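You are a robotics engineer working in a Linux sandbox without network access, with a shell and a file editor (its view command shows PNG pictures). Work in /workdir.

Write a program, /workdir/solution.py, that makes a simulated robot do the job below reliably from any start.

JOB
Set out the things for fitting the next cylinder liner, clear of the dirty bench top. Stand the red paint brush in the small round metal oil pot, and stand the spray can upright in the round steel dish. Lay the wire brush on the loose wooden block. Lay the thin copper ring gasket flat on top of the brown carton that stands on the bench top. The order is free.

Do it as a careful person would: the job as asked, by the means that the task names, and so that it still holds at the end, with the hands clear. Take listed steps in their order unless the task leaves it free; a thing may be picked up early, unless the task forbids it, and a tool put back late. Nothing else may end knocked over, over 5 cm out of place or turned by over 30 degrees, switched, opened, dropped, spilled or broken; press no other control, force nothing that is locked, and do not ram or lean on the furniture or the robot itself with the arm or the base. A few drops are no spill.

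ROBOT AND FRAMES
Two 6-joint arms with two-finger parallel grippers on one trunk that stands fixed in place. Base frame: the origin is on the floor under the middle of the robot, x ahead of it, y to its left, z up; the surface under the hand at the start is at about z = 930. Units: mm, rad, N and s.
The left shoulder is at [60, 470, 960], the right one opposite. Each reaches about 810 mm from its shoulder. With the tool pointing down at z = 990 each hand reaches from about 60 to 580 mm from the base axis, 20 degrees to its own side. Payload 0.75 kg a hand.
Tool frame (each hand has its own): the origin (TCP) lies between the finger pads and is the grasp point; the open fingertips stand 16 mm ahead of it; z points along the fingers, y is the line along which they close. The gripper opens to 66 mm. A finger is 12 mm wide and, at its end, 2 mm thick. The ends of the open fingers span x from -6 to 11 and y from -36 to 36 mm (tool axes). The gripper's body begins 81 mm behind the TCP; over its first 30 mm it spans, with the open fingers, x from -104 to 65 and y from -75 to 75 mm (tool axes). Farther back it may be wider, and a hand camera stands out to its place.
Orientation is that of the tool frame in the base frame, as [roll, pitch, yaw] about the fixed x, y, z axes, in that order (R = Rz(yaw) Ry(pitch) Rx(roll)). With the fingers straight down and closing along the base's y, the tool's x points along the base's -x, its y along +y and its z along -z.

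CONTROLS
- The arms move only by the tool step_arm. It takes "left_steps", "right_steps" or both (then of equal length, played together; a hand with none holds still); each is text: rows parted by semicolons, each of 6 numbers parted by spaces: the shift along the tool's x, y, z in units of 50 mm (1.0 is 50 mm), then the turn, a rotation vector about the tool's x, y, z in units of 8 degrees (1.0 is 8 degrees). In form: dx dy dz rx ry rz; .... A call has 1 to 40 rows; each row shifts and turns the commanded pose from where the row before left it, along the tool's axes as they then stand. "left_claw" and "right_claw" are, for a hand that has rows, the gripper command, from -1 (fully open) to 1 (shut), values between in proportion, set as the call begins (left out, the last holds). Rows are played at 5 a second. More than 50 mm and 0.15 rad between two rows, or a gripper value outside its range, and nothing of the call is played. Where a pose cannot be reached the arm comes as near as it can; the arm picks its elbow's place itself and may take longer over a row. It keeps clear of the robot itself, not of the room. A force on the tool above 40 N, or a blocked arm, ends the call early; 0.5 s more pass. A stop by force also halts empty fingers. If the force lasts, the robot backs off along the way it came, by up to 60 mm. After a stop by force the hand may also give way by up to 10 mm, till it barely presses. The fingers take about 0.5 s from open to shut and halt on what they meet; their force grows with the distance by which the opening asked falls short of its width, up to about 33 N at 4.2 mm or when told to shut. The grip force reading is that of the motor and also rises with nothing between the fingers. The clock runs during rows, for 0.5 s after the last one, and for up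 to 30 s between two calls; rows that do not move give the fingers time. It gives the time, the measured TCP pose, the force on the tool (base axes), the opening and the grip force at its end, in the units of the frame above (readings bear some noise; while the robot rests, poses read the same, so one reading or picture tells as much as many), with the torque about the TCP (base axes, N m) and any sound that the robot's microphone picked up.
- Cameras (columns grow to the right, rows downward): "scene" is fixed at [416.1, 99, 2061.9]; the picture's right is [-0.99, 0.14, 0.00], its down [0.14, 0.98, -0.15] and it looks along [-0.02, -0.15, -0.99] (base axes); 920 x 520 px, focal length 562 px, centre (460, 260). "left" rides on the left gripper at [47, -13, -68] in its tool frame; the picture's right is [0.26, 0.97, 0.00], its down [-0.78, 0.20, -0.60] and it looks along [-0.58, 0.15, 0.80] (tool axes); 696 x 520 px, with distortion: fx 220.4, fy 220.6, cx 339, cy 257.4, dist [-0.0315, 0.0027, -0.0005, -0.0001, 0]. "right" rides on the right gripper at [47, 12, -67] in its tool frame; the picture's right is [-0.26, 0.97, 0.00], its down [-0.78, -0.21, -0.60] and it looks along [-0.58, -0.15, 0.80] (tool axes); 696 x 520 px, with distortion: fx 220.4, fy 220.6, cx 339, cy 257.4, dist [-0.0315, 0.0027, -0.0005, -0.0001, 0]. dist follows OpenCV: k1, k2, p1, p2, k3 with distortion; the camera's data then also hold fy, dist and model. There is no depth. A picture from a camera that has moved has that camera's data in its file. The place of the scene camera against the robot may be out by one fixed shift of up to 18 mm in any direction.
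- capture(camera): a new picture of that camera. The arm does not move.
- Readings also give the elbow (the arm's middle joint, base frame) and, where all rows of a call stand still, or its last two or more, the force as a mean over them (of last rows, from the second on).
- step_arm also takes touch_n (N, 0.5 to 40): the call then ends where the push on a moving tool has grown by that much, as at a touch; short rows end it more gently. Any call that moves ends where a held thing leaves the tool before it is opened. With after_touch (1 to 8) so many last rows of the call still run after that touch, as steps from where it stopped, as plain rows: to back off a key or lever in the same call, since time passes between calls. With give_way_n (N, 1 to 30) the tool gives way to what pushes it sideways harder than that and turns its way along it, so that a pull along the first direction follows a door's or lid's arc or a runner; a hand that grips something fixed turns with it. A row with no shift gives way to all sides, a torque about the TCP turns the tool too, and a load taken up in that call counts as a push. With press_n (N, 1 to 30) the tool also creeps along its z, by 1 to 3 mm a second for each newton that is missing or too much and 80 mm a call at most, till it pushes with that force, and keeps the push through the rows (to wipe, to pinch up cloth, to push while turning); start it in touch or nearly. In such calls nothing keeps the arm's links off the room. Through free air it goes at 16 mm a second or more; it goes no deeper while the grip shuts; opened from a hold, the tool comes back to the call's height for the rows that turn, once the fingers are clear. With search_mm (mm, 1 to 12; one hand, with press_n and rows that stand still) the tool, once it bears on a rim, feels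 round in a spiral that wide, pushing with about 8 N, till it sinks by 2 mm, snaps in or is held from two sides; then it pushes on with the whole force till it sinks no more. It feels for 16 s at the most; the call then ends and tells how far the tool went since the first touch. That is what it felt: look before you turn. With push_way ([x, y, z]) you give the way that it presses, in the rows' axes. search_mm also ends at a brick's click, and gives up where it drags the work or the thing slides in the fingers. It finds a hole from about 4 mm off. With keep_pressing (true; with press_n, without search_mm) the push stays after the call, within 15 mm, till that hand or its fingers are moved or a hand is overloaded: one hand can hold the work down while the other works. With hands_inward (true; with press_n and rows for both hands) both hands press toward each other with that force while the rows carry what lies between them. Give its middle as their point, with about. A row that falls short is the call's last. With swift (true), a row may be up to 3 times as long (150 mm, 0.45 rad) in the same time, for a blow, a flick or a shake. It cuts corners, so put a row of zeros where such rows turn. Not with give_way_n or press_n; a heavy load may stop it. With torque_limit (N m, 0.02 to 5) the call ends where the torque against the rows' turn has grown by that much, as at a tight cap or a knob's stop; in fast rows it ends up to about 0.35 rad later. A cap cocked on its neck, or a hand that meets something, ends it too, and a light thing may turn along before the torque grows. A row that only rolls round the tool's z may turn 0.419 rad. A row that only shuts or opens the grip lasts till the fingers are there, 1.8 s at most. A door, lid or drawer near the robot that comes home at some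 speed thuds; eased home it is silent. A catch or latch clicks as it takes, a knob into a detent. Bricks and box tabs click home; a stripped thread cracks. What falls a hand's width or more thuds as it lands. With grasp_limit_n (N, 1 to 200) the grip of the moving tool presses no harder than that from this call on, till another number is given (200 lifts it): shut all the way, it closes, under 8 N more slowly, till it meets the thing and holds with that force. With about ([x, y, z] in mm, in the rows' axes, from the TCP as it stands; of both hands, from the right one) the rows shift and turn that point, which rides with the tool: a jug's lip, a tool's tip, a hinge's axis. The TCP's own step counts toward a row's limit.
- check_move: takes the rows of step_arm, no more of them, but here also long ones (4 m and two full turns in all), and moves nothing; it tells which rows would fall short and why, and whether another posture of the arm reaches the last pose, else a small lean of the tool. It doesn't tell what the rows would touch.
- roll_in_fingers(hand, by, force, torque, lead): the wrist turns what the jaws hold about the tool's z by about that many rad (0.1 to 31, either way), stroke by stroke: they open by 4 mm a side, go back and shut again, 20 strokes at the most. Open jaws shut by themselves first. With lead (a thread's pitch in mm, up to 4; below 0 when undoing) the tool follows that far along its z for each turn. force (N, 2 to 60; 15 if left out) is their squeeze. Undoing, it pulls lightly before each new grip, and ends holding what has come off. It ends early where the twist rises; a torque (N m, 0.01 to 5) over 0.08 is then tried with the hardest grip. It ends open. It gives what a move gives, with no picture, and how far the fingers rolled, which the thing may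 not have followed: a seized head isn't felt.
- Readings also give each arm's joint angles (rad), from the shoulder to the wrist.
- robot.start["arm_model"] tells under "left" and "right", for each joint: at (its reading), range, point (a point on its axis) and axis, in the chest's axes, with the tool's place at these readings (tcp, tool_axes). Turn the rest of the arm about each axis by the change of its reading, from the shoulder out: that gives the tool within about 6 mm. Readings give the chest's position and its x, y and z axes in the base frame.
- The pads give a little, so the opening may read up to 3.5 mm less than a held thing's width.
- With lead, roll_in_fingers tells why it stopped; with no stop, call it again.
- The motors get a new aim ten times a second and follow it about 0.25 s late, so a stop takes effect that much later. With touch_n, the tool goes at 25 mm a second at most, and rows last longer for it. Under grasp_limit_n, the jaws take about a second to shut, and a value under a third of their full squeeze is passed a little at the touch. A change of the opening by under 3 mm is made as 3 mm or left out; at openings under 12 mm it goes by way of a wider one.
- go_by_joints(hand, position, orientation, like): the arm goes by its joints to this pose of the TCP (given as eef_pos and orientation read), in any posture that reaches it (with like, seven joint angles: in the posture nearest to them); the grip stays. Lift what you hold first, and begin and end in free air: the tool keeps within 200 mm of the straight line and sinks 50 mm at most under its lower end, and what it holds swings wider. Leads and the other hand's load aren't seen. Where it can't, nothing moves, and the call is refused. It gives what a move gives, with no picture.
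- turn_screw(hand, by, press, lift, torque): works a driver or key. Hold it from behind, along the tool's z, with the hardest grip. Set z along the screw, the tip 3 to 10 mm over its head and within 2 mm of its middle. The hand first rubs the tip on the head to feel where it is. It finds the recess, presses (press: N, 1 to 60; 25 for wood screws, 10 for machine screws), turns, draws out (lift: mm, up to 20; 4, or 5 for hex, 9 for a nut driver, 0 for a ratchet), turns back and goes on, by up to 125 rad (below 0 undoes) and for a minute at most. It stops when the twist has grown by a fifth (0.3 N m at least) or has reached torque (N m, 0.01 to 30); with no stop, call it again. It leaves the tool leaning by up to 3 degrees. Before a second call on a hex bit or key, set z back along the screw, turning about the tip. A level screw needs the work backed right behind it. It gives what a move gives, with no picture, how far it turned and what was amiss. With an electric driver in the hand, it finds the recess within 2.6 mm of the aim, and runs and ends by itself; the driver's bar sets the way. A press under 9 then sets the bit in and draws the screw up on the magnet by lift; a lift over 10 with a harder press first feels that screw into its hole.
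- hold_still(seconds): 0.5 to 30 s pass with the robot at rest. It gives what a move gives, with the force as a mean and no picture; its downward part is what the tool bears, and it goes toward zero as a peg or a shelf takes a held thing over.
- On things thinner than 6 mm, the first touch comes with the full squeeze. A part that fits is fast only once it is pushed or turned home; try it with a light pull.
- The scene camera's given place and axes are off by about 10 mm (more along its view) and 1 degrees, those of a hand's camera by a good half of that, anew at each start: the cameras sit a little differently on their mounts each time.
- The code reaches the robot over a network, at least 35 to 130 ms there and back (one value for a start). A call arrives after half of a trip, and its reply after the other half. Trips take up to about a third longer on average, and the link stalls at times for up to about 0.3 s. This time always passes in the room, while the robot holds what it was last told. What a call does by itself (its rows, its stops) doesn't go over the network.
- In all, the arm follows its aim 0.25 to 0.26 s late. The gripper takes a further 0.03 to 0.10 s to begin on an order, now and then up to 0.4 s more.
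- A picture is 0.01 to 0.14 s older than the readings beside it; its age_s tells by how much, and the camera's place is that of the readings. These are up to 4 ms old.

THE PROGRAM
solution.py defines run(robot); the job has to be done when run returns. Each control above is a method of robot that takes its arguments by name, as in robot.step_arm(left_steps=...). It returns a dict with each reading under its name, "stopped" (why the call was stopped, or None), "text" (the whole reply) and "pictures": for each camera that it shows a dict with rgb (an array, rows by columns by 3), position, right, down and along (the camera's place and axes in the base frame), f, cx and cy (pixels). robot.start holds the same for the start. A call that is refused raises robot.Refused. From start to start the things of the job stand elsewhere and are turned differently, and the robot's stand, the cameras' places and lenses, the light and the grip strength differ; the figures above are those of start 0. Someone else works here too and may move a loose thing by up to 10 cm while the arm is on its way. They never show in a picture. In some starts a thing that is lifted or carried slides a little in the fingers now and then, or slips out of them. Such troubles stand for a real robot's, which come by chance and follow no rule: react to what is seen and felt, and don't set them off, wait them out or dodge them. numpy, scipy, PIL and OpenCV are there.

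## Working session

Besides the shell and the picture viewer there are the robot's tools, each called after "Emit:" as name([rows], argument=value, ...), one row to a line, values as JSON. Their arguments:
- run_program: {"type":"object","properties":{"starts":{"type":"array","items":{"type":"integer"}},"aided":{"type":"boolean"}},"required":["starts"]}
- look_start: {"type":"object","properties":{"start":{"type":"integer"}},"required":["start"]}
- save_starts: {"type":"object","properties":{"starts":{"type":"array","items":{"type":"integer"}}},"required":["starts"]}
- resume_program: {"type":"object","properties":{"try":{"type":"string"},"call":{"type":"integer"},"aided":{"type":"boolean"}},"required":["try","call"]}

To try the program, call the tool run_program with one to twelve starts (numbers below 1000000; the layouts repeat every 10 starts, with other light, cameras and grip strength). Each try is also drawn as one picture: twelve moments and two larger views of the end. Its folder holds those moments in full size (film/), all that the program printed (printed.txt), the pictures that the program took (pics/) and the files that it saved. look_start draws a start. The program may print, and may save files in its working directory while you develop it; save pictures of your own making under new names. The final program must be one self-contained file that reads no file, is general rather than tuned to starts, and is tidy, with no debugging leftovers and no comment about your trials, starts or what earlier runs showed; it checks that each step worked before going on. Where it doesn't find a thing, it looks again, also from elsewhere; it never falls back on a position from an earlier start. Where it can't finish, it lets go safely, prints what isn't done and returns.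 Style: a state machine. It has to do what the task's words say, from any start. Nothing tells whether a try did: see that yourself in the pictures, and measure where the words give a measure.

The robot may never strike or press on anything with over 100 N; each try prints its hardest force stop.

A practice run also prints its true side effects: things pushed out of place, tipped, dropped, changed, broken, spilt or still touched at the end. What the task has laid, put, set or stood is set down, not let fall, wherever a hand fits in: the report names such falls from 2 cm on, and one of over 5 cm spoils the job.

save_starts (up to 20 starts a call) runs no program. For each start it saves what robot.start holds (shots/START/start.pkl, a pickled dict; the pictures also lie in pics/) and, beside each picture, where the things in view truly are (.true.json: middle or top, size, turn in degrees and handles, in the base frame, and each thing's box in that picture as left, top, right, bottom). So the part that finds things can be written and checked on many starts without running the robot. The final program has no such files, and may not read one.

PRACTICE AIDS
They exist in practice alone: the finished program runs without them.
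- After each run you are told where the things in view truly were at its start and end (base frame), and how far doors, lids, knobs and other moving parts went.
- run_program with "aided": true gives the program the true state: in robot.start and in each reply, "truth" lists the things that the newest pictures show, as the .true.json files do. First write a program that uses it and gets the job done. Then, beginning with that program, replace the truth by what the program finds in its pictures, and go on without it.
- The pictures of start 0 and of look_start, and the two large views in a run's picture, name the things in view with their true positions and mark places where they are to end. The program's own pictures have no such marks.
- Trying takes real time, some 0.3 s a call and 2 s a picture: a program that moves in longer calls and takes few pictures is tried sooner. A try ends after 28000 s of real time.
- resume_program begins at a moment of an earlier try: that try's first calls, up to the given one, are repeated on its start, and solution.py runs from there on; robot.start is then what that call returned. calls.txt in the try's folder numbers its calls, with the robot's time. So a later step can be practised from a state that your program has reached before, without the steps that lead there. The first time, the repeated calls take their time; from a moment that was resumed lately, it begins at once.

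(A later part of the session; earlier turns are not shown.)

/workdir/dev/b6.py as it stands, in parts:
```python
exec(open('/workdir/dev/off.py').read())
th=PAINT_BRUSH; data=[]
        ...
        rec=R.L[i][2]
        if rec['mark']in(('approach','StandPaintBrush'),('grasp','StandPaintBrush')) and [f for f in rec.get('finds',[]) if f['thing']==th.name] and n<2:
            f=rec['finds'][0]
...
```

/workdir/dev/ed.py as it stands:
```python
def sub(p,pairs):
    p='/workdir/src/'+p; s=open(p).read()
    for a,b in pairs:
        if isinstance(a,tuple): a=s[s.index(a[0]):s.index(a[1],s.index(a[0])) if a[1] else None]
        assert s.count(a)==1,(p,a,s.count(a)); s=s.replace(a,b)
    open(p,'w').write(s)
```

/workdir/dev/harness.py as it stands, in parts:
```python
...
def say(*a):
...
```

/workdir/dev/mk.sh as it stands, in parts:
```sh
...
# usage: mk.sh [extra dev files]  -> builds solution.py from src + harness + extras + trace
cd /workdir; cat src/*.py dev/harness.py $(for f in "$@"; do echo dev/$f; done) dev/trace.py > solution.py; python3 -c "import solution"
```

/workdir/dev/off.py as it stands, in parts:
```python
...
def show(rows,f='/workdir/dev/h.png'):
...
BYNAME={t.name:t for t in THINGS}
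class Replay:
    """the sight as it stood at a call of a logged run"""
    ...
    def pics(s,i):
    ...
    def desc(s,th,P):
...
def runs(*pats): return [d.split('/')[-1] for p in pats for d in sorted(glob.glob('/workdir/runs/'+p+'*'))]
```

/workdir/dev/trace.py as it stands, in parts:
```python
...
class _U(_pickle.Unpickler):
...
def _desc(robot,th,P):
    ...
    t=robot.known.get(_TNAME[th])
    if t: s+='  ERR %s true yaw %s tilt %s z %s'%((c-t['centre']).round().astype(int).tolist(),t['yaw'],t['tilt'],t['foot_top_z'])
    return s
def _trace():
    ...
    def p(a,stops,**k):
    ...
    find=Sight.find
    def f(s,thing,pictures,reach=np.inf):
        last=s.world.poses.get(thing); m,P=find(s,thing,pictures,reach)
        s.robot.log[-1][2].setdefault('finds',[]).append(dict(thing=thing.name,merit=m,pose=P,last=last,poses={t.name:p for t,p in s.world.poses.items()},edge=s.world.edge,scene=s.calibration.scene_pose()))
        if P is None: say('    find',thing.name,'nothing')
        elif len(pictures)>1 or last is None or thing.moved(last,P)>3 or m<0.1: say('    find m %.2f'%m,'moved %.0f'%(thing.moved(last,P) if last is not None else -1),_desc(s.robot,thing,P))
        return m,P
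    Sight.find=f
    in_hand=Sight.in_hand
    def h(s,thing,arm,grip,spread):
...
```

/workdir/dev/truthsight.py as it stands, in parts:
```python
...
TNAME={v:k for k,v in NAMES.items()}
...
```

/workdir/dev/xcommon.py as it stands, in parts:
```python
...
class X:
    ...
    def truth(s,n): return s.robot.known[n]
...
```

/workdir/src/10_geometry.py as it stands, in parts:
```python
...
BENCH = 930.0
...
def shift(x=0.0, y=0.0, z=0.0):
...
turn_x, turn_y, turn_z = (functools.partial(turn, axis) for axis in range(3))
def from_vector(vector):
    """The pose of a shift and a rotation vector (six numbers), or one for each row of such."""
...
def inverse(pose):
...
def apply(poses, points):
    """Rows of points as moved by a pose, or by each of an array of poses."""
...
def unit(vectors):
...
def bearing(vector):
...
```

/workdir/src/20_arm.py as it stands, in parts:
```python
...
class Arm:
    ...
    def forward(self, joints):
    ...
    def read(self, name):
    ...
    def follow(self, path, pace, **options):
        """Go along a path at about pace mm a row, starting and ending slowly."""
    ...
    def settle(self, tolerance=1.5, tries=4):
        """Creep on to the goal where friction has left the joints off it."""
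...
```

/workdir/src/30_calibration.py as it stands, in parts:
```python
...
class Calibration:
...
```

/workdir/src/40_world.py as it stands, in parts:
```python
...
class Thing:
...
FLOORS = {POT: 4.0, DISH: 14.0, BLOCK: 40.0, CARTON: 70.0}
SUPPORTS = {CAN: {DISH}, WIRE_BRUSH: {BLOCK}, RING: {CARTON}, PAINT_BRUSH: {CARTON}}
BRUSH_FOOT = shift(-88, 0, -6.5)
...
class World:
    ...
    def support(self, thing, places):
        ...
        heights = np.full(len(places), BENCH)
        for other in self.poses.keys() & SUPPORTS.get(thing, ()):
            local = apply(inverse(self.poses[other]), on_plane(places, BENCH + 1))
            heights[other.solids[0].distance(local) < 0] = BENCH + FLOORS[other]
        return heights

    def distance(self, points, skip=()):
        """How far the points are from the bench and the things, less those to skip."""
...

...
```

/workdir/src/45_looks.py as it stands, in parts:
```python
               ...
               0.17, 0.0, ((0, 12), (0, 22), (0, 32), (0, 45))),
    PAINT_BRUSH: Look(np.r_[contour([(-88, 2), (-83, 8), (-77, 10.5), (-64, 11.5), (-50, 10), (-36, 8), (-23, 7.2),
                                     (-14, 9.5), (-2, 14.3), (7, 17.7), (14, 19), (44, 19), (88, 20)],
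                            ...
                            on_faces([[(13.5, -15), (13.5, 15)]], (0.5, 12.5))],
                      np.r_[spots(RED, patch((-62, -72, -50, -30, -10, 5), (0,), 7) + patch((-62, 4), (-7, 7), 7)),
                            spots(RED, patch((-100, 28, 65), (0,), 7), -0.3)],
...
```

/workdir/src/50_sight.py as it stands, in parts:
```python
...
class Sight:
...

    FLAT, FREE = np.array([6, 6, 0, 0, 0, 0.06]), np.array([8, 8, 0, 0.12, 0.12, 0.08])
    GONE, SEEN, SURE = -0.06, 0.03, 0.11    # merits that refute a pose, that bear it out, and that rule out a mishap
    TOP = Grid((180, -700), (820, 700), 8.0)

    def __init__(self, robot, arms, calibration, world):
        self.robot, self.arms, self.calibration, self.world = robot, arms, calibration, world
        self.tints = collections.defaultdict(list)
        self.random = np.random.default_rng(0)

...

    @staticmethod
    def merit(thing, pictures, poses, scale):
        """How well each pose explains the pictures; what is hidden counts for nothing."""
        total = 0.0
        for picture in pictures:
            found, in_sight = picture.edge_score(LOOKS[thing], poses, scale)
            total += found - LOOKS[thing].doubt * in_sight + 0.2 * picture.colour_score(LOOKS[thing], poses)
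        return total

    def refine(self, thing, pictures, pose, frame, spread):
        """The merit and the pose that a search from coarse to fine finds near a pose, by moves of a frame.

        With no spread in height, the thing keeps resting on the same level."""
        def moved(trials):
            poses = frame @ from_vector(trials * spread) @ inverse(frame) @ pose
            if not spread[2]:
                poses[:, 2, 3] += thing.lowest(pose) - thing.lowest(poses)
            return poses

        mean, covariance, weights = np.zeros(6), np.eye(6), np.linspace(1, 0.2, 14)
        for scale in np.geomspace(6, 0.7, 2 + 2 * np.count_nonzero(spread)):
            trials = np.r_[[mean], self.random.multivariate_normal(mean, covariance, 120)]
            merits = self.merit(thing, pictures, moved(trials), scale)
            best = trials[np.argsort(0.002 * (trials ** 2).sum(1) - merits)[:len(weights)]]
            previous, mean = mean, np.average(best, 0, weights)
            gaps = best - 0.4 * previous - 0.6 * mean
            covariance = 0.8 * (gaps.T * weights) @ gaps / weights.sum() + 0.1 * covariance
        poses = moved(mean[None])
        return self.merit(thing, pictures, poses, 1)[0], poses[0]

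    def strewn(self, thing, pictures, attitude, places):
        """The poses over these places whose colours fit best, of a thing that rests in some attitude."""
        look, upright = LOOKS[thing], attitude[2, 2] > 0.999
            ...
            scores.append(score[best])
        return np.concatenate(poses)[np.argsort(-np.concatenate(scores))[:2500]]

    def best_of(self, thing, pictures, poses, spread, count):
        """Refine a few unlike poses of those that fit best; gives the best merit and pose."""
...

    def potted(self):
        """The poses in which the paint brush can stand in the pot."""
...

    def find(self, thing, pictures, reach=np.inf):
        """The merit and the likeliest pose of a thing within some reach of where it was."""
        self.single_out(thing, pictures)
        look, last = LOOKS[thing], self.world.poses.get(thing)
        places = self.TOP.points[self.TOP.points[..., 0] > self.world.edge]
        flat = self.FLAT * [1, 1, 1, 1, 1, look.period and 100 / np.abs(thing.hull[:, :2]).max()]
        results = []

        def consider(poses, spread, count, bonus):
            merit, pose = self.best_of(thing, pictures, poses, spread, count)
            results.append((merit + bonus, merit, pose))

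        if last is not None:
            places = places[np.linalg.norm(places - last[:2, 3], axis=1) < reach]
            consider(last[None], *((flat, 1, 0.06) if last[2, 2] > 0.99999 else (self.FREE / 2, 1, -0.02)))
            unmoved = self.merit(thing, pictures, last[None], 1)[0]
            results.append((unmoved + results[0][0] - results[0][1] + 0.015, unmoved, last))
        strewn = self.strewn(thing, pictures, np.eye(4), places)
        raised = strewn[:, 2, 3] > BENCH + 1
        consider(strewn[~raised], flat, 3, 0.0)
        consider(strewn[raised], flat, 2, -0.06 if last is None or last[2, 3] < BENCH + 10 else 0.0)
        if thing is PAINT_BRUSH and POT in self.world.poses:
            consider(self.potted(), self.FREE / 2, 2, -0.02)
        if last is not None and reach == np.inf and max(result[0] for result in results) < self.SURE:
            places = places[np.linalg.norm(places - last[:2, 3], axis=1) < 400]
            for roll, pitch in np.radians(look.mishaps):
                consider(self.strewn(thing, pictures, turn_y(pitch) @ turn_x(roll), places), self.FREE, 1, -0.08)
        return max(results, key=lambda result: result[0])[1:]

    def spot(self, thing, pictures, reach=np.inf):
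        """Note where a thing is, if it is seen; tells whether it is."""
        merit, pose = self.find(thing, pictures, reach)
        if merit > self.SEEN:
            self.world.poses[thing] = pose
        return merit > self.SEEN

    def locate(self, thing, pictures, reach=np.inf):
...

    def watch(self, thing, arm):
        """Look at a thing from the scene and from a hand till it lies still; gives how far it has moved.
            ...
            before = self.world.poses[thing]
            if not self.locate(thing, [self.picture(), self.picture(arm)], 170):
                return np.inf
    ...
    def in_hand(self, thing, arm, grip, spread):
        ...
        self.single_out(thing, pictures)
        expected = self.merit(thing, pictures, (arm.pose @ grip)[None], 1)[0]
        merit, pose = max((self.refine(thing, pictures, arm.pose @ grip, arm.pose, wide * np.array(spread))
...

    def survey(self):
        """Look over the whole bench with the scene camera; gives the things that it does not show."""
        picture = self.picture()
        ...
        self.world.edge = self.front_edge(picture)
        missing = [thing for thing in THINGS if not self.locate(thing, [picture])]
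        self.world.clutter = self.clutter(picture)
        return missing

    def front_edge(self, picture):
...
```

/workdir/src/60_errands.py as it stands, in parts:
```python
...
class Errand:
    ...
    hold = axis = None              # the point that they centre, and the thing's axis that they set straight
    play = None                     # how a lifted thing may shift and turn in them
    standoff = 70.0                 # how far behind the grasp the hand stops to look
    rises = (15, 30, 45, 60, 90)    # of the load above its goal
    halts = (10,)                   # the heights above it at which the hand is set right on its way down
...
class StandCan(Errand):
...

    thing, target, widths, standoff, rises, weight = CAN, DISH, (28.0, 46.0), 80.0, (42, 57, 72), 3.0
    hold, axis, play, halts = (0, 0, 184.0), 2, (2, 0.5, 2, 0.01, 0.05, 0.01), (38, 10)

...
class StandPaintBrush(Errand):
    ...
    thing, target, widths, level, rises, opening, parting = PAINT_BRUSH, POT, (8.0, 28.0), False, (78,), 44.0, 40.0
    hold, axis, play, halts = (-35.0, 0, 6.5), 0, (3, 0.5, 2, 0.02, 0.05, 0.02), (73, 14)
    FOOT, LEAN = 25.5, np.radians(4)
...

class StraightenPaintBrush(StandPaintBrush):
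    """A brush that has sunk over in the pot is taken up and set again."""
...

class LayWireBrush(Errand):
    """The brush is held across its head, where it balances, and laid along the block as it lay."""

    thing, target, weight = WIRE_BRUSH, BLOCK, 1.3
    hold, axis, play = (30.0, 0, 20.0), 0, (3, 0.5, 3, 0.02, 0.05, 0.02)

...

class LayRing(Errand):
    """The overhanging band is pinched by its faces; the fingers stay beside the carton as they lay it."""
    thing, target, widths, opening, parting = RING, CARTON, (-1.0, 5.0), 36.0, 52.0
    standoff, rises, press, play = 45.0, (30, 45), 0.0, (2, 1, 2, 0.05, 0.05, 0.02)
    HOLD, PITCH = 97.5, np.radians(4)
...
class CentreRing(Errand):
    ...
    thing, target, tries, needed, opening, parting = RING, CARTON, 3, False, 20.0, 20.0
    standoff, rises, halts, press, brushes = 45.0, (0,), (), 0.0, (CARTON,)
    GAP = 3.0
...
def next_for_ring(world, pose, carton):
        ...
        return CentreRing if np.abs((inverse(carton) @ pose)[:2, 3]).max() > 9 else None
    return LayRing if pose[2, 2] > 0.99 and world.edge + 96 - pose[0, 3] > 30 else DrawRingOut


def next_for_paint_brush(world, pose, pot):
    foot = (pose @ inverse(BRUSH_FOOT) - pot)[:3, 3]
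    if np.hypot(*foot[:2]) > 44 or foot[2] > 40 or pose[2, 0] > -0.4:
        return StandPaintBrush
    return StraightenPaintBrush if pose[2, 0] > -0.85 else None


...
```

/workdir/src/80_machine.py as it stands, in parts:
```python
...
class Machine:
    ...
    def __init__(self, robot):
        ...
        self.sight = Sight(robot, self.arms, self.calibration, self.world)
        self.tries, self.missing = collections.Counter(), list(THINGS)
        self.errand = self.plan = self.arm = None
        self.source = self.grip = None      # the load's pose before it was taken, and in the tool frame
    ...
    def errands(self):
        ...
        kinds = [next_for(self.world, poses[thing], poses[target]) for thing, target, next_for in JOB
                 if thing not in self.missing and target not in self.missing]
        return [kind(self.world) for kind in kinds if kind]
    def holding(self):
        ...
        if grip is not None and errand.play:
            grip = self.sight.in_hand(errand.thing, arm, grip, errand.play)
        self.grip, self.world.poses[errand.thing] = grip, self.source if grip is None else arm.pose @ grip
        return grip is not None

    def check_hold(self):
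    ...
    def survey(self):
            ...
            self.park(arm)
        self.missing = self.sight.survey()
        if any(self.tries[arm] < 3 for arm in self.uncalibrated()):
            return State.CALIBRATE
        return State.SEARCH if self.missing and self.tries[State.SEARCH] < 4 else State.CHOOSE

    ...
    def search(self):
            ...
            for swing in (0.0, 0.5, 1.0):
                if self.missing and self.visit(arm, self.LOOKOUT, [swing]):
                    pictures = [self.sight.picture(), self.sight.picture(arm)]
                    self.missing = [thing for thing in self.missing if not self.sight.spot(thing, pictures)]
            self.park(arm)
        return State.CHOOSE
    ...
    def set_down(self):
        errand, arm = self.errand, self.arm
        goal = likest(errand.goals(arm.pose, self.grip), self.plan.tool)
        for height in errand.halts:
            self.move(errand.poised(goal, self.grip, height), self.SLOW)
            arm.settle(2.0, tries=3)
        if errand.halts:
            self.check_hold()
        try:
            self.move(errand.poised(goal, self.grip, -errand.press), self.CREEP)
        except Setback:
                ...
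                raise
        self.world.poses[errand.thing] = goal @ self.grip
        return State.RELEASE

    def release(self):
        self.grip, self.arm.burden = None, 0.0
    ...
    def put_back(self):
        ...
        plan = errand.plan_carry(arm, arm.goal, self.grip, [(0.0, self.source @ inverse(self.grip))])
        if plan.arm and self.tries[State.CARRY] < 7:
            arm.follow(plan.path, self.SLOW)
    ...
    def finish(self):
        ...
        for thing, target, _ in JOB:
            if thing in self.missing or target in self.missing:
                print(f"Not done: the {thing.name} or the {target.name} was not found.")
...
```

View /workdir/dev/h.png

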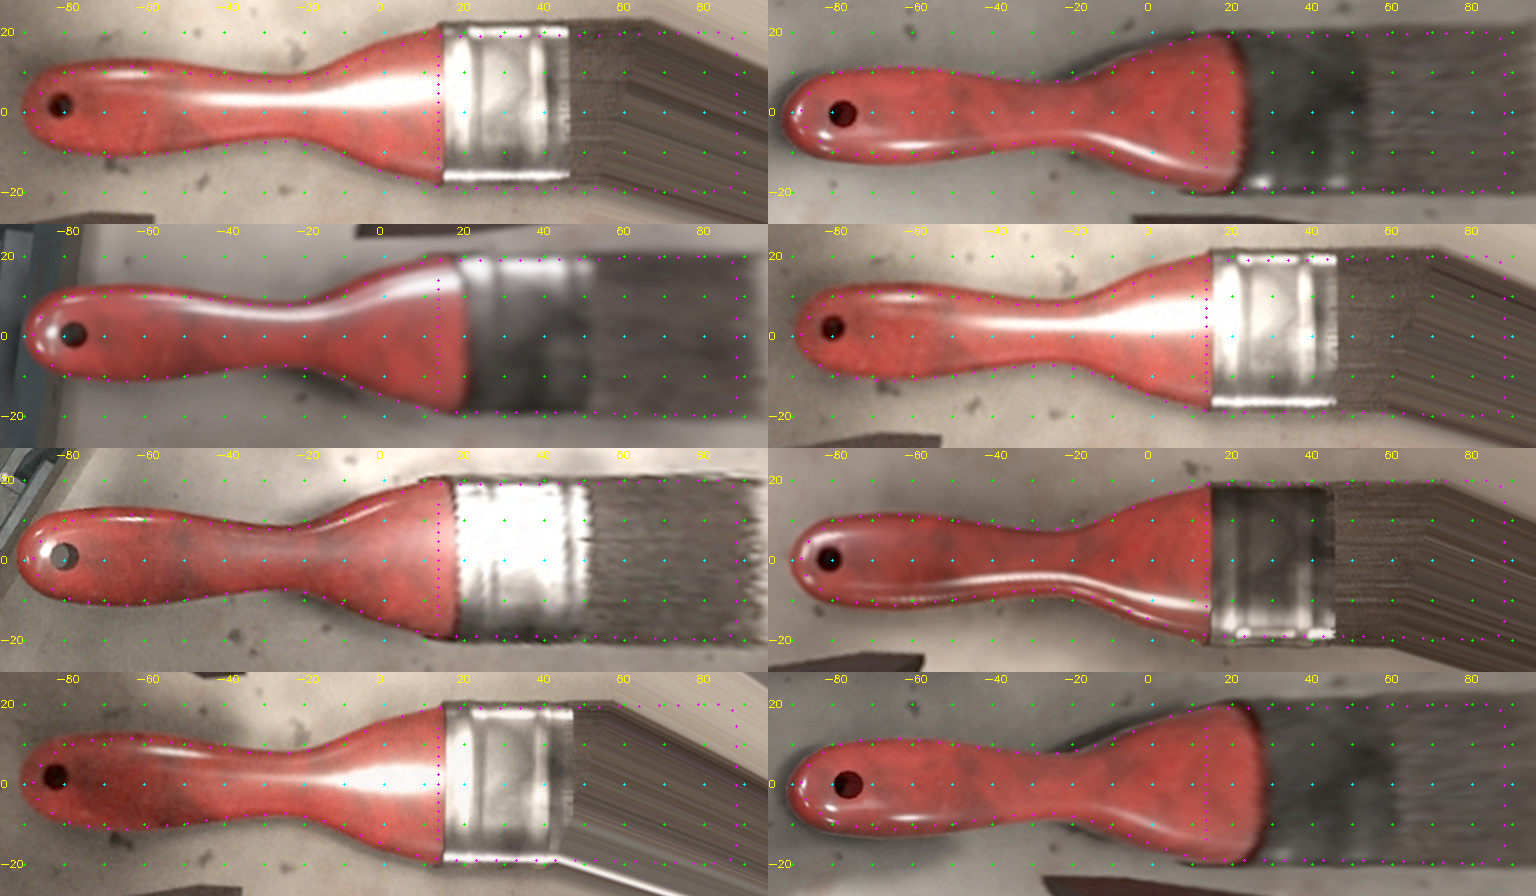

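```bash
cd /workdir && cat > dev/b7.py <<'E'
# fit the paint brush's dimensions to the close pictures
exec(open('/workdir/dev/off.py').read())
th=PAINT_BRUSH; data=[]
for run in runs('014','015'):
    R=Replay(run); n=0
    for i in R.caps:
        rec=R.L[i][2]
        if i>260 or rec['mark'][1]!='StandPaintBrush': continue
        if rec['mark'][0] in('approach','grasp') and rec.get('finds') and n<2:
            f=rec['finds'][0]
            if f['merit']<0.25 or f['pose'][2,2]<0.9999: continue
            n+=1; pics=R.pics(i); R.S.single_out(th,pics); data.append([pics[1],f['pose'],np.array([1,1,0,0,0,0.01]),np.eye(4)])
        if 'in_hand' in rec and rec['mark'][0]=='carry' and run not in('014_start4','015_start6') and n<3:
            n+=1; pics=R.pics(i); R.S.single_out(th,pics); arm=R.arms[R.L[i][1]['camera']]; data.append([pics[1],arm.pose@rec['in_hand']['before'],np.array([2,1,1,0.005,0.005,0.015]),np.eye(4)])
print(len(data)); S=R.S
xs=[-88,-86,-83,-77,-64,-50,-36,-23,-14,-2,7,14,15,44,88]
par=dict(zip(['w%d'%x for x in xs],[2,5.5,8,10.5,11.5,10,8,7.2,9.5,14.3,17.7,19,19.5,19.5,20]))
par.update(x0=-88,h=6.5,b=5,f1=14,f2=44,fz=6,hx=-79,hr=3,hz=5)
def look(p):
    w=[(p['x0'] if x==-88 else x,p['w%d'%x]) for x in xs]
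    hole=np.r_[circle(p['hr'],12),[(p['hr'],0)]]+(p['hx'],0)
    e=np.r_[contour(w,p['h'],bulge=p['b'],spacing=3),on_faces([[(p[k],-14),(p[k],14)] for k in('f1','f2')],(p['h']-p['fz'],p['h']+p['fz'])),on_faces([hole],(p['h']-p['hz'],p['h']+p['hz']))]
    return Look(e,LOOKS[th].spots*[1,1,1,1,0],0)
def total(p,s):
    l=look(p); return np.mean([d[0].edge_score(l,d[1][None],s)[0][0]*len(l.edges) for d in data])
for it,s in enumerate((1.2,0.8,0.6,0.5)):
    for k in par:
        if k in('h','w88'): continue
        c=[dict(par,**{k:par[k]+d}) for d in np.array([0,-1,1,-2,2,-4,4])*s/3]; par=max(c,key=lambda p:total(p,s))
    LOOKS[th]=look(par)
    for d in data: d[1]=S.refine(th,[d[0]],d[1],d[1],d[2])[1]
    print(total(par,0.5)/len(LOOKS[th].edges),{k:round(float(v),1) for k,v in par.items()})
E
time python3 dev/b7.py
```

```text
22
0.24411402906059945 {'w-88': 3.6, 'w-86': 6.3, 'w-83': 8.8, 'w-77': 10.5, 'w-64': 11.5, 'w-50': 10.4, 'w-36': 7.6, 'w-23': 7.2, 'w-14': 9.9, 'w-2': 15.1, 'w7': 17.7, 'w14': 19.8, 'w15': 20.3, 'w44': 20.3, 'w88': 20.0, 'x0': -89.6, 'h': 6.5, 'b': 6.6, 'f1': 13.6, 'f2': 43.2, 'fz': 6.4, 'hx': -79.0, 'hr': 3.8, 'hz': 5.0}
0.3349642224635171 {'w-88': 3.6, 'w-86': 7.4, 'w-83': 9.9, 'w-77': 11.6, 'w-64': 12.6, 'w-50': 10.9, 'w-36': 8.7, 'w-23': 7.7, 'w-14': 10.4, 'w-2': 15.6, 'w7': 18.0, 'w14': 19.8, 'w15': 20.8, 'w44': 20.8, 'w88': 20.0, 'x0': -90.1, 'h': 6.5, 'b': 6.6, 'f1': 13.6, 'f2': 43.2, 'fz': 6.7, 'hx': -79.0, 'hr': 3.3, 'hz': 4.7}
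0.34193860734632453 {'w-88': 3.6, 'w-86': 8.2, 'w-83': 10.1, 'w-77': 11.2, 'w-64': 12.6, 'w-50': 11.1, 'w-36': 8.7, 'w-23': 7.7, 'w-14': 10.2, 'w-2': 15.6, 'w7': 17.8, 'w14': 20.0, 'w15': 20.6, 'w44': 20.8, 'w88': 20.0, 'x0': -90.1, 'h': 6.5, 'b': 6.6, 'f1': 13.6, 'f2': 43.2, 'fz': 6.9, 'hx': -79.0, 'hr': 3.3, 'hz': 4.9}
0.3413315061686421 {'w-88': 3.6, 'w-86': 8.2, 'w-83': 10.1, 'w-77': 11.2, 'w-64': 12.4, 'w-50': 11.1, 'w-36': 8.7, 'w-23': 7.7, 'w-14': 10.1, 'w-2': 15.6, 'w7': 17.8, 'w14': 20.0, 'w15': 20.6, 'w44': 20.8, 'w88': 20.0, 'x0': -90.1, 'h': 6.5, 'b': 6.6, 'f1': 13.6, 'f2': 43.2, 'fz': 7.0, 'hx': -79.0, 'hr': 3.3, 'hz': 4.9}
real	0m24.528s
user	0m22.537s
sys	0m1.950s
```

```bash
cd /workdir && python3 - <<'E'
exec(open('dev/ed.py').read())
sub('45_looks.py',[(("    PAINT_BRUSH: Look(","                      np.r_[spots(RED, patch((-62, -72"),"""    PAINT_BRUSH: Look(np.r_[contour([(-89, 3.5), (-85, 8.2), (-82, 10), (-76, 11.2), (-63, 12.3), (-49, 11), (-35, 8.7),
                                     (-22, 7.7), (-13, 10.1), (-1, 15.6), (8, 17.8), (16, 20.5), (45, 20.6), (88, 20)],
                                    6.5, bulge=6.5, spacing=4),
                            on_faces([[(14.6, -14), (14.6, 14)], [(44.2, -8), (44.2, 8)]], (-0.4, 13.4)),
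                            on_faces([circle(3.3, 12) + (-78, 0)], (1.6, 11.4))],
""")])
sub('50_sight.py',[(("    @staticmethod\n    def merit","    def strewn"),'''    @staticmethod
    def merit(thing, pictures, poses, scale=1.0, doubt=1.0):
        """How well each pose explains the pictures; what is hidden counts for nothing.

        A pose that was expected, rather than picked from many, calls for less doubt."""
        total = 0.0
        for picture in pictures:
            found, in_sight = picture.edge_score(LOOKS[thing], poses, scale)
            total += found - doubt * LOOKS[thing].doubt * in_sight + 0.2 * picture.colour_score(LOOKS[thing], poses)
        return total

    def refine(self, thing, pictures, pose, frame, spread, stiffness=0.002):
        """The pose that a search from coarse to fine finds near a pose, by moves of a frame.

        With no spread in height, the thing keeps resting on the same level."""
        def moved(trials):
            poses = frame @ from_vector(trials * spread) @ inverse(frame) @ pose
            if not spread[2]:
                poses[:, 2, 3] += thing.lowest(pose) - thing.lowest(poses)
            return poses

        mean, covariance, weights = np.zeros(6), np.eye(6), np.linspace(1, 0.2, 14)
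        for scale in np.geomspace(6, 0.7, 2 + 2 * np.count_nonzero(spread)):
            trials = np.r_[[mean], self.random.multivariate_normal(mean, covariance, 120)]
            merits = self.merit(thing, pictures, moved(trials), scale, 0.3) - stiffness * (trials ** 2).sum(1)
            best = trials[np.argsort(-merits)[:len(weights)]]
            previous, mean = mean, np.average(best, 0, weights)
            gaps = best - 0.4 * previous - 0.6 * mean
            covariance = 0.8 * (gaps.T * weights) @ gaps / weights.sum() + 0.1 * covariance
        return moved(mean[None])[0]

'''),
(("    def best_of","    def potted"),'''    def refined(self, thing, pictures, poses, spread, count):
        """A few unlike poses of those that fit best, each refined."""
        results = []
        if len(poses):
            poses = poses[np.argsort(-self.merit(thing, pictures, poses, 6))]
        while len(poses) and len(results) < count:
            results.append(self.refine(thing, pictures, poses[0], shift(*apply(poses[0], thing.hull).mean(0)), spread))
            marks = apply(poses, LOOKS[thing].edges[::12, :3])
            poses = poses[np.linalg.norm(marks - marks[0], axis=-1).max(1) > 25]
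        return results

'''),
(("    def find(","    def watch"),'''    def find(self, thing, pictures, reach=np.inf):
        """Note where a thing is, within some reach of where it was; tells whether it is seen or at least not gone."""
        self.single_out(thing, pictures)
        look, last = LOOKS[thing], self.world.poses.get(thing)
        places = self.TOP.points[self.TOP.points[..., 0] > self.world.edge]
        flat = self.FLAT * [1, 1, 1, 1, 1, look.period and 100 / np.abs(thing.hull[:, :2]).max()]
        ranked = []

        def consider(poses, spread, count, bonus):
            for pose in self.refined(thing, pictures, poses, spread, count):
                merit = self.merit(thing, pictures, pose[None])[0]
                if merit > self.SEEN:
                    ranked.append((merit + bonus, pose))

        if last is not None:
            places = places[np.linalg.norm(places - last[:2, 3], axis=1) < reach]
            level = last[2, 2] > 0.99999
            consider(last[None], flat if level else self.FREE / 2, 1, 0.06 if level else 0.0)
            if thing not in self.missing and self.merit(thing, pictures, last[None], 2, 0.5)[0] > self.GONE:
                merit = max(self.merit(thing, pictures, last[None])[0], self.SEEN)
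                ranked.append((merit + (0.075 if level else 0.015), last))
        strewn = self.strewn(thing, pictures, np.eye(4), places)
        raised = strewn[:, 2, 3] > BENCH + 1
        consider(strewn[~raised], flat, 3, 0.0)
        consider(strewn[raised], flat, 2, -0.06 if last is None or last[2, 3] < BENCH + 10 else 0.0)
        if thing is PAINT_BRUSH and POT in self.world.poses:
            consider(self.potted(), self.FREE / 2, 2, 0.0)
        if last is not None and reach == np.inf and all(rank < self.SURE for rank, _ in ranked):
            places = places[np.linalg.norm(places - last[:2, 3], axis=1) < 400]
            for roll, pitch in np.radians(look.mishaps):
                consider(self.strewn(thing, pictures, turn_y(pitch) @ turn_x(roll), places), self.FREE, 1, -0.08)
        if ranked:
            self.world.poses[thing] = max(ranked, key=lambda option: option[0])[1]
        return bool(ranked)

'''),
("if not self.locate(thing, [self.picture(), self.picture(arm)], 170):","if not self.find(thing, [self.picture(), self.picture(arm)], 170):"),
(("        expected = self.merit(thing, pictures, (arm.pose","    def survey"),'''        poses = np.array([arm.pose @ grip] + [self.refine(thing, pictures, arm.pose @ grip, arm.pose, wide * np.array(spread),
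                                                          0.004 * wide ** 2) for wide in (1, 2)])
        merits = self.merit(thing, pictures, poses, 1.5, 0.3) + [0.05, 0, 0]
        return inverse(arm.pose) @ poses[merits.argmax()] if merits.max() > 0 else None

'''),
('''        """Look over the whole bench with the scene camera; gives the things that it does not show."""''','''        """Look over the whole bench with the scene camera."""'''),
("        missing = [thing for thing in THINGS if not self.locate(thing, [picture])]\n","        self.missing = [thing for thing in THINGS if not self.find(thing, [picture])]\n"),
("        self.world.clutter = self.clutter(picture)\n        return missing\n","        self.world.clutter = self.clutter(picture)\n"),
("        self.tints = collections.defaultdict(list)\n","        self.tints, self.missing = collections.defaultdict(list), list(THINGS)\n"),
("GONE, SEEN, SURE = -0.06, 0.03, 0.11 ","GONE, SEEN, SURE = -0.04, 0.03, 0.11 "),
("        return np.concatenate(poses)[np.argsort(-np.concatenate(scores))[:2500]]\n","""        poses = np.concatenate(poses)[np.argsort(-np.concatenate(scores))[:2500]]
        return poses[self.world.has_room(thing, poses)]
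""")])
sub('40_world.py',[("""    def distance(self, points, skip=()):""",'''    def has_room(self, thing, poses):
        """Which poses keep a thing that is to be set out from cutting through those that are to take one."""
        if thing in FLOORS:
            return np.ones(len(poses), bool)
        skip = [other for other in THINGS if other not in FLOORS or (thing, other) == (CAN, DISH)]
        return self.distance(apply(poses, LOOKS[thing].edges[::5, :3]), skip).min(1) > -10

    def distance(self, points, skip=()):'''),
("""SUPPORTS = {CAN: {DISH}, WIRE_BRUSH: {BLOCK}, RING: {CARTON}, PAINT_BRUSH: {CARTON}}""","""SUPPORTS = {CAN: {DISH: 14.0}, WIRE_BRUSH: {BLOCK: 40.0}, RING: {CARTON: 70.0}, PAINT_BRUSH: {CARTON: 70.0, POT: 60.0}}"""),
("        for other in self.poses.keys() & SUPPORTS.get(thing, ()):","        for other in self.poses.keys() & SUPPORTS.get(thing, {}).keys():"),
("< 0] = BENCH + FLOORS[other]","< 0] = BENCH + SUPPORTS[thing][other]")])
sub('60_errands.py',[("play, halts = (0, 0, 184.0), 2, (2, 0.5, 2, 0.01, 0.05, 0.01), (38, 10)","play, halts = (0, 0, 184.0), 2, (5, 1, 5, 0.02, 0.03, 0.02), (44, 10)"),("80.0, (42, 57, 72), 3.0","80.0, (50, 65, 80), 3.0"),
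("(3, 0.5, 2, 0.02, 0.05, 0.02), (73, 14)","(5, 1, 2, 0.01, 0.03, 0.02), (73, 14)")])
E
python3 dev/ih3.py paint 014 015 > /tmp/p.txt & python3 dev/ih3.py can 014 015 > /tmp/c.txt; wait; cat /tmp/p.txt; echo; cat /tmp/c.txt
```

```text
4/3 178 car w19.0 exp m0.23 [-3 -1 -1] rot [ 0 -1  0] | fit m0.33 [-2 -2  3] rot [ 0 -5  0]
4/4 241 car w18.6 exp m0.11 [ 6  0 -1] rot [0 1 0] | fit m0.25 [ 4  1 -2] rot [0 1 0]
5/10 203 car w18.2 exp m0.15 [ 1 -2 -2] rot [1 0 3] | fit m0.28 [ 3 -2  1] rot [ 0 -1  1]
5/10 210 set w18.2 exp m0.15 [ 1 -2 -1] rot [1 0 3] | fit m0.30 [ 2 -3  1] rot [ 1 -1  2]
5/3 168 car w18.6 exp m0.23 [-1 -1 -1] rot [ 0  0 -1] | fit m0.34 [-1 -1  3] rot [ 0 -5  0]
5/3 174 set w18.6 exp m0.26 [-1  0 -1] rot [ 0 -1  1] | fit m0.35 [-2  0  0] rot [ 0 -3  1]
5/6 260 car w17.3 exp m0.11 [-7  3  2] rot [ 0  5 -1] | fit m0.29 [2 4 1] rot [ 0  2 -1]
5/7 221 car w18.9 exp m0.03 [-2 -2  0] rot [ 1 -1 -3] | fit m0.29 [-4  0  0] rot [ 0 -1 -1]
5/7 251 car w18.5 exp m0.11 [-2  0 -1] rot [ 0 -1  0] | fit m0.24 [-4  1 -1] rot [-1  0  2]
5/8 195 car w18.7 exp m0.20 [-1  0 -1] rot [ 0 -1  0] | fit m0.28 [-3  0 -1] rot [0 1 0]
5/8 204 set w18.7 exp m0.25 [-2  0  0] rot [ 0 -1  0] | fit m0.34 [-3  0  1] rot [ 0  1 -1]
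5/9 181 car w18.8 exp m0.24 [-3  0  0] rot [ 0 -1  0] | fit m0.33 [-3  0  3] rot [ 0  1 -1]
5/9 189 set w18.8 exp m0.23 [-2  0  0] rot [0 0 0] | fit m0.33 [-3  0  2] rot [0 0 0]

4/3 59 car w35.0 exp m-0.12 [-2 -4 -1] tilt 0/3 | fit m-0.00 [ 2 -4  1] tilt 1/3
4/4 59 car w36.3 exp m-0.09 [ 1  1 -1] tilt 0/0 | fit m0.14 [-4  1 -1] tilt 1/0
5/10 58 car w38.1 exp m-0.12 [-13  -8 -11] tilt 0/4 | fit m0.21 [-1 -4 -1] tilt 2/4
5/10 65 car w38.1 exp m-0.13 [-12  -7 -11] tilt 2/4 | fit m0.26 [-1 -3 -1] tilt 2/4
5/10 71 set w38.1 exp m-0.16 [-13  -8 -10] tilt 1/4 | fit m0.25 [-1 -4 -3] tilt 1/4
5/3 59 car w36.9 exp m-0.05 [ 2 -2  0] tilt 0/1 | fit m0.09 [ 0  0 -3] tilt 1/1
5/3 67 set w36.9 exp m-0.02 [ 2 -3  1] tilt 0/1 | fit m0.09 [-2 -1 -1] tilt 1/1
5/7 59 car w36.8 exp m0.03 [ 0  0 -2] tilt 0/0 | fit m0.14 [-2  0 -3] tilt 1/0
5/7 68 set w36.8 exp m0.03 [ 1  0 -2] tilt 2/2 | fit m0.17 [-5 -3 -3] tilt 1/2
5/8 62 car w36.4 exp m-0.00 [0 0 0] tilt 0/0 | fit m0.16 [-1  1 -1] tilt 2/0
5/8 72 set w36.4 exp m0.00 [1 0 0] tilt 1/1 | fit m0.14 [-2 -1  1] tilt 2/1
5/9 59 car w33.9 exp m-0.17 [-3  4  8] tilt 0/3 | fit m0.07 [-8  2  0] tilt 3/3
5/9 66 car w33.9 exp m-0.10 [-4  4  8] tilt 6/4 | fit m0.19 [-17   5   1] tilt 6/4
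5/9 76 set w33.9 exp m-0.10 [-2  4 10] tilt 7/5 | fit m0.16 [-10   5   4] tilt 7/5
```

```bash
cd /workdir && python3 - <<'E'
exec(open('dev/ed.py').read())
sub('50_sight.py',[("if merits.max() > 0 else None","if merits.max() > 0.05 else None")])
sub('40_world.py',[('''    def has_room(''','''    def let_go(self, thing, pose):
        """Note where a thing was let go; one that was nearly level comes to lie so."""
        if pose[2, 2] > 0.95:
            pose = shift(*pose[:2, 3], self.support(thing, pose[None, :2, 3])[0]) @ turn_z(bearing(pose[:, 0]))
        self.poses[thing] = pose

    def has_room(''')])
sub('60_errands.py',[(("class StraightenPaintBrush","class LayWireBrush"),""),
("    play = None                     # how a lifted thing may shift and turn in them\n","    play = None                     # how a lifted thing may shift and turn in them\n    firm = 4.0                      # the shift below which it is taken not to have slid at all\n"),
("    standoff, rises, press, play = 45.0, (30, 45), 0.0, (2, 1, 2, 0.05, 0.05, 0.02)","    standoff, rises, press, play, firm = 45.0, (30, 45), 0.0, (3, 1, 3, 0.05, 0.06, 0.02), 0.0"),
("    thing, target, weight = WIRE_BRUSH, BLOCK, 1.3\n    hold, axis, play = (30.0, 0, 20.0), 0, (3, 0.5, 3, 0.02, 0.05, 0.02)","    thing, target, weight, rises = WIRE_BRUSH, BLOCK, 1.3, (25, 45, 60, 90)\n    hold, axis, play, firm = (30.0, 0, 20.0), 0, (4, 1, 4, 0.02, 0.04, 0.02), 2.0"),
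("    rises = (15, 30, 45, 60, 90)    # of the load above its goal","    rises = (0,)                    # of the load above its goal"),
("    standoff, rises, halts, press, brushes = 45.0, (0,), (), 0.0, (CARTON,)","    standoff, halts, press, brushes = 45.0, (), 0.0, (CARTON,)"),
('''class LayRing(Errand):''','''class FlattenRing(DrawRingOut):
    """A ring that leans on something is hooked at its low side and drawn off it."""

    tries, widths, rises = 3, None, (0,)

    def goals(self, tool, grip):
        downhill = unit(self.pose[:2, 2] * np.sign(self.pose[2, 2]))
        ends = [(cost, shift(*way * downhill)) for cost, way in enumerate((90, 65, 40))]
        return [(cost, end @ tool) for cost, end in ends if (end @ self.pose)[0, 3] > self.world.edge + 70]


class LayRing(Errand):'''),
("""    return LayRing if pose[2, 2] > 0.99 and world.edge + 96 - pose[0, 3] > 30 else DrawRingOut
""","""    if pose[2, 2] < 0.97:
        return FlattenRing
    return LayRing if world.edge + 96 - pose[0, 3] > 30 else DrawRingOut
"""),
("""    if np.hypot(*foot[:2]) > 44 or foot[2] > 40 or pose[2, 0] > -0.4:
        return StandPaintBrush
    return StraightenPaintBrush if pose[2, 0] > -0.85 else None
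""","""    return StandPaintBrush if np.hypot(*foot[:2]) > 44 or foot[2] > 40 or pose[2, 0] > -0.4 else None
""")])
sub('80_machine.py',[("        self.tries, self.missing = collections.Counter(), list(THINGS)\n","        self.tries = collections.Counter()\n"),
("if thing not in self.missing and target not in self.missing]","if thing not in self.sight.missing and target not in self.sight.missing]"),
("""            grip = self.sight.in_hand(errand.thing, arm, grip, errand.play)
""","""            grip = self.sight.in_hand(errand.thing, arm, grip, errand.play)
        if grip is not None and np.linalg.norm((grip @ inverse(self.grip))[:3, 3]) < errand.firm:
            grip = self.grip
"""),
("        self.missing = self.sight.survey()\n","        self.sight.survey()\n"),
("State.SEARCH if self.missing and","State.SEARCH if self.sight.missing and"),
("""                if self.missing and self.visit(arm, self.LOOKOUT, [swing]):
                    pictures = [self.sight.picture(), self.sight.picture(arm)]
                    self.missing = [thing for thing in self.missing if not self.sight.spot(thing, pictures)]
""","""                if self.sight.missing and self.visit(arm, self.LOOKOUT, [swing]):
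                    self.sight.seek(arm)
"""),
(("        goal = likest(errand.goals(arm.pose, self.grip), self.plan.tool)","        try:"),"""        goal = likest(errand.goals(arm.pose, self.grip), self.plan.tool)
        for height in errand.halts:
            self.move(errand.poised(goal, self.grip, height), self.SLOW)
            arm.settle(2.0, tries=3)
        if errand.halts:
            self.check_hold()
            goal = likest(errand.goals(arm.pose, self.grip), goal)
"""),
("        self.world.poses[errand.thing] = goal @ self.grip\n","        self.world.let_go(errand.thing, goal @ self.grip)\n"),
(("        if plan.arm and self.tries[State.CARRY] < 7:","        return State.RELEASE\n\n    def finish"),"""        goal = arm.forward(arm.goal)
        goal = shift(z=errand.thing.lowest(self.source) - errand.thing.lowest(goal @ self.grip)) @ goal
        if plan.arm and self.tries[State.CARRY] < 7:
            arm.follow(plan.path, self.SLOW)
            goal = plan.tool
        with contextlib.suppress(Setback):
            self.move(goal, self.CREEP)
        self.world.let_go(errand.thing, arm.pose @ self.grip)
"""),
("            if thing in self.missing or target in self.missing:","            if thing in self.sight.missing or target in self.sight.missing:")])
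sub('50_sight.py',[('''    def watch(''','''    def seek(self, arm):
        """Look for what is missing from the scene and from a hand."""
        pictures = [self.picture(), self.picture(arm)]
        self.missing = [thing for thing in self.missing if not self.find(thing, pictures)]

    def watch(''')])
s=open('dev/trace.py').read()
a=s.index("    def f(s,thing,pictures,reach=np.inf):"); b=s.index("    Sight.find=f")
s=s[:a]+'''    def f(s,thing,pictures,reach=np.inf):
        last=s.world.poses.get(thing); before={t.name:p for t,p in s.world.poses.items()}; ok=find(s,thing,pictures,reach); P=s.world.poses.get(thing)
        m=s.merit(thing,pictures,P[None])[0] if P is not None else -1
        s.robot.log[-1][2].setdefault('finds',[]).append(dict(thing=thing.name,merit=m,pose=P,last=last,poses=before,edge=s.world.edge,scene=s.calibration.scene_pose(),ok=ok))
        if not ok: say('    find m %.2f moved 999'%m,thing.name,'NOT FOUND')
        elif len(pictures)>1 or last is None or thing.moved(last,P)>3 or m<0.1: say('    find m %.2f'%m,'moved %.0f'%(thing.moved(last,P) if last is not None else -1),_desc(s.robot,thing,P))
        return ok
'''+s[b:]
open('dev/trace.py','w').write(s)
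E
dev/mk.sh; cat > dev/b8.py <<'E'
# replay all logged finds with the present code; also with the last pose shifted as by a push
exec(open('/workdir/dev/off.py').read())
rng=np.random.default_rng(0); n=collections.Counter()
for run in runs(*sys.argv[2:]):
    R=Replay(run); seen=set()
    for i in R.caps:
        rec=R.L[i][2]
        if i<44 or not rec.get('finds') or i>265: continue
        pics=R.pics(i)
        for f in rec['finds']:
            th=BYNAME[f['thing']]; t=R.truth[TNAME[th]]; key=(th.name,tuple(t['centre']),len(pics)>1 and rec['mark'])
            if key in seen or f['last'] is None: continue
            seen.add(key); tc=apply(R.G,t['centre'])[0]
            for push in ([0,1] if sys.argv[1]=='push' and t['tilt']<3 and t['foot_top_z'][0]<932 else [0]):
                R.w.poses={BYNAME[k]:v for k,v in f['poses'].items()}; R.S.missing=[]
                if push: a=rng.uniform(0,7); R.w.poses[th]=shift(*rng.uniform(40,100)*np.array([np.cos(a),np.sin(a)]))@f['last']@turn_z(rng.uniform(-.3,.3))
                ok=R.S.find(th,pics,170 if len(pics)>1 else np.inf); P=R.w.poses[th]
                e=np.linalg.norm(apply(P,[0,0,(199 if th is CAN else th.height)/2])[0]-tc); n[push]+=1
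                if not ok or e>7: print(run[2:].replace('_start','/'),i,rec['mark'][0],len(pics),'push' if push else '',ok,'m%.2f e%.0f'%(R.S.merit(th,pics,P[None])[0],e),R.desc(th,P),flush=True)
print(n)
E
time (python3 dev/b8.py push 014 015_start10 015_start3 > /tmp/a.txt & python3 dev/b8.py push 015_start6 015_start7 015_start8 015_start9 > /tmp/b.txt; wait); cat /tmp/a.txt /tmp/b.txt | cut -c1-130
```

```text
4/3 71 approach 2  False m-0.74 e92 wire brush [445, 497, 950] yaw -33 tilt 0 ERR [20, -92, 0] true yaw -37.0 tilt 0
4/3 71 approach 2 push False m-0.63 e163 wire brush [469, 430, 950] yaw -40 tilt 0 ERR [44, -159, 0] true yaw -37.0 tilt 0
4/3 158 survey 1  True m0.08 e298 copper ring [284, -42, 999] yaw 157 tilt 45 ERR [114, -257, 107] true yaw 9.0 tilt 38
4/3 162 search 2  False m-0.18 e298 copper ring [456, 206, 977] yaw 144 tilt 28 ERR [286, -9, 85] true yaw 9.0 tilt 38
4/3 188 survey 1  True m0.07 e1024 copper ring [734, -635, 1000] yaw -86 tilt 46 ERR [564, -851, 108] true yaw 9.0 tilt 38
4/3 203 carry 2 push False m-0.20 e96 oil pot [381, -20, 960] yaw 0 tilt 0 ERR [-95, 3, 0] true yaw -61.0 tilt 0
4/3 220 survey 1  True m0.18 e1003 copper ring [740, -604, 1012] yaw -103 tilt 57 ERR [571, -820, 120] true yaw 9.0 tilt 38
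4/3 247 carry 2 push False m-0.36 e74 oil pot [407, -51, 960] yaw 9 tilt 0 ERR [-68, -28, 0] true yaw -60.0 tilt 0
4/3 260 survey 1  True m0.18 e1005 copper ring [740, -605, 1011] yaw -101 tilt 57 ERR [572, -821, 119] true yaw 9.0 tilt 37
4/4 178 survey 1 push False m-0.31 e98 wooden block [401, 245, 950] yaw -170 tilt 0 ERR [-99, -26, 0] true yaw 1.0 tilt 0
4/4 202 survey 1 push True m0.05 e11 wooden block [506, 274, 950] yaw 0 tilt 0 ERR [6, 2, 0] true yaw 1.0 tilt 0
5/10 79 approach 2 push True m0.25 e10 wire brush [501, 292, 950] yaw 0 tilt 0 ERR [11, 2, 0] true yaw 0.0 tilt 0
5/3 191 carry 2 push False m-0.23 e56 oil pot [527, 2, 960] yaw 2 tilt 0 ERR [51, 25, 0] true yaw -61.0 tilt 0
5/3 229 carry 2 push False m-0.45 e75 oil pot [519, 39, 960] yaw 6 tilt 0 ERR [40, 63, 0] true yaw -63.0 tilt 0
5/3 236 survey 1 push False m-0.30 e59 oil pot [516, 21, 960] yaw 7 tilt 0 ERR [36, 46, 0] true yaw -63.0 tilt 0
Counter({0: 172, 1: 119})
5/6 75 grasp 2 push True m0.07 e83 spray can [377, -427, 1030] yaw 49 tilt 0 ERR [-61, -45, 0] true yaw 167.0 tilt 0
5/7 73 survey 1  True m0.20 e10 spray can [586, -335, 1044] yaw 0 tilt 0 ERR [-3, 11, 0] true yaw 40.0 tilt 0
5/8 104 survey 1  True m0.13 e36 wire brush [551, 150, 1009] yaw 4 tilt 71 ERR [4, -27, 19] true yaw -2.0 tilt 0
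5/8 210 survey 1  True m0.22 e10 paint brush [604, -160, 1024] yaw 149 tilt 94 ERR [-8, 10, 2] true yaw 15.0 tilt 90
5/9 194 survey 1  False m-0.32 e15 oil pot [474, -23, 960] yaw 0 tilt 0 ERR [-14, -8, 0] true yaw 155.0 tilt 0
5/9 194 survey 1 push False m-0.32 e37 oil pot [523, -7, 960] yaw 0 tilt 0 ERR [35, 8, 0] true yaw 155.0 tilt 0
5/9 194 survey 1  True m0.18 e28 paint brush [440, -46, 1011] yaw 41 tilt 86 ERR [-19, -12, 19] true yaw 32.0 tilt 141
Counter({0: 144, 1: 112})
real	2m43.594s
user	5m1.830s
sys	0m2.972s
```

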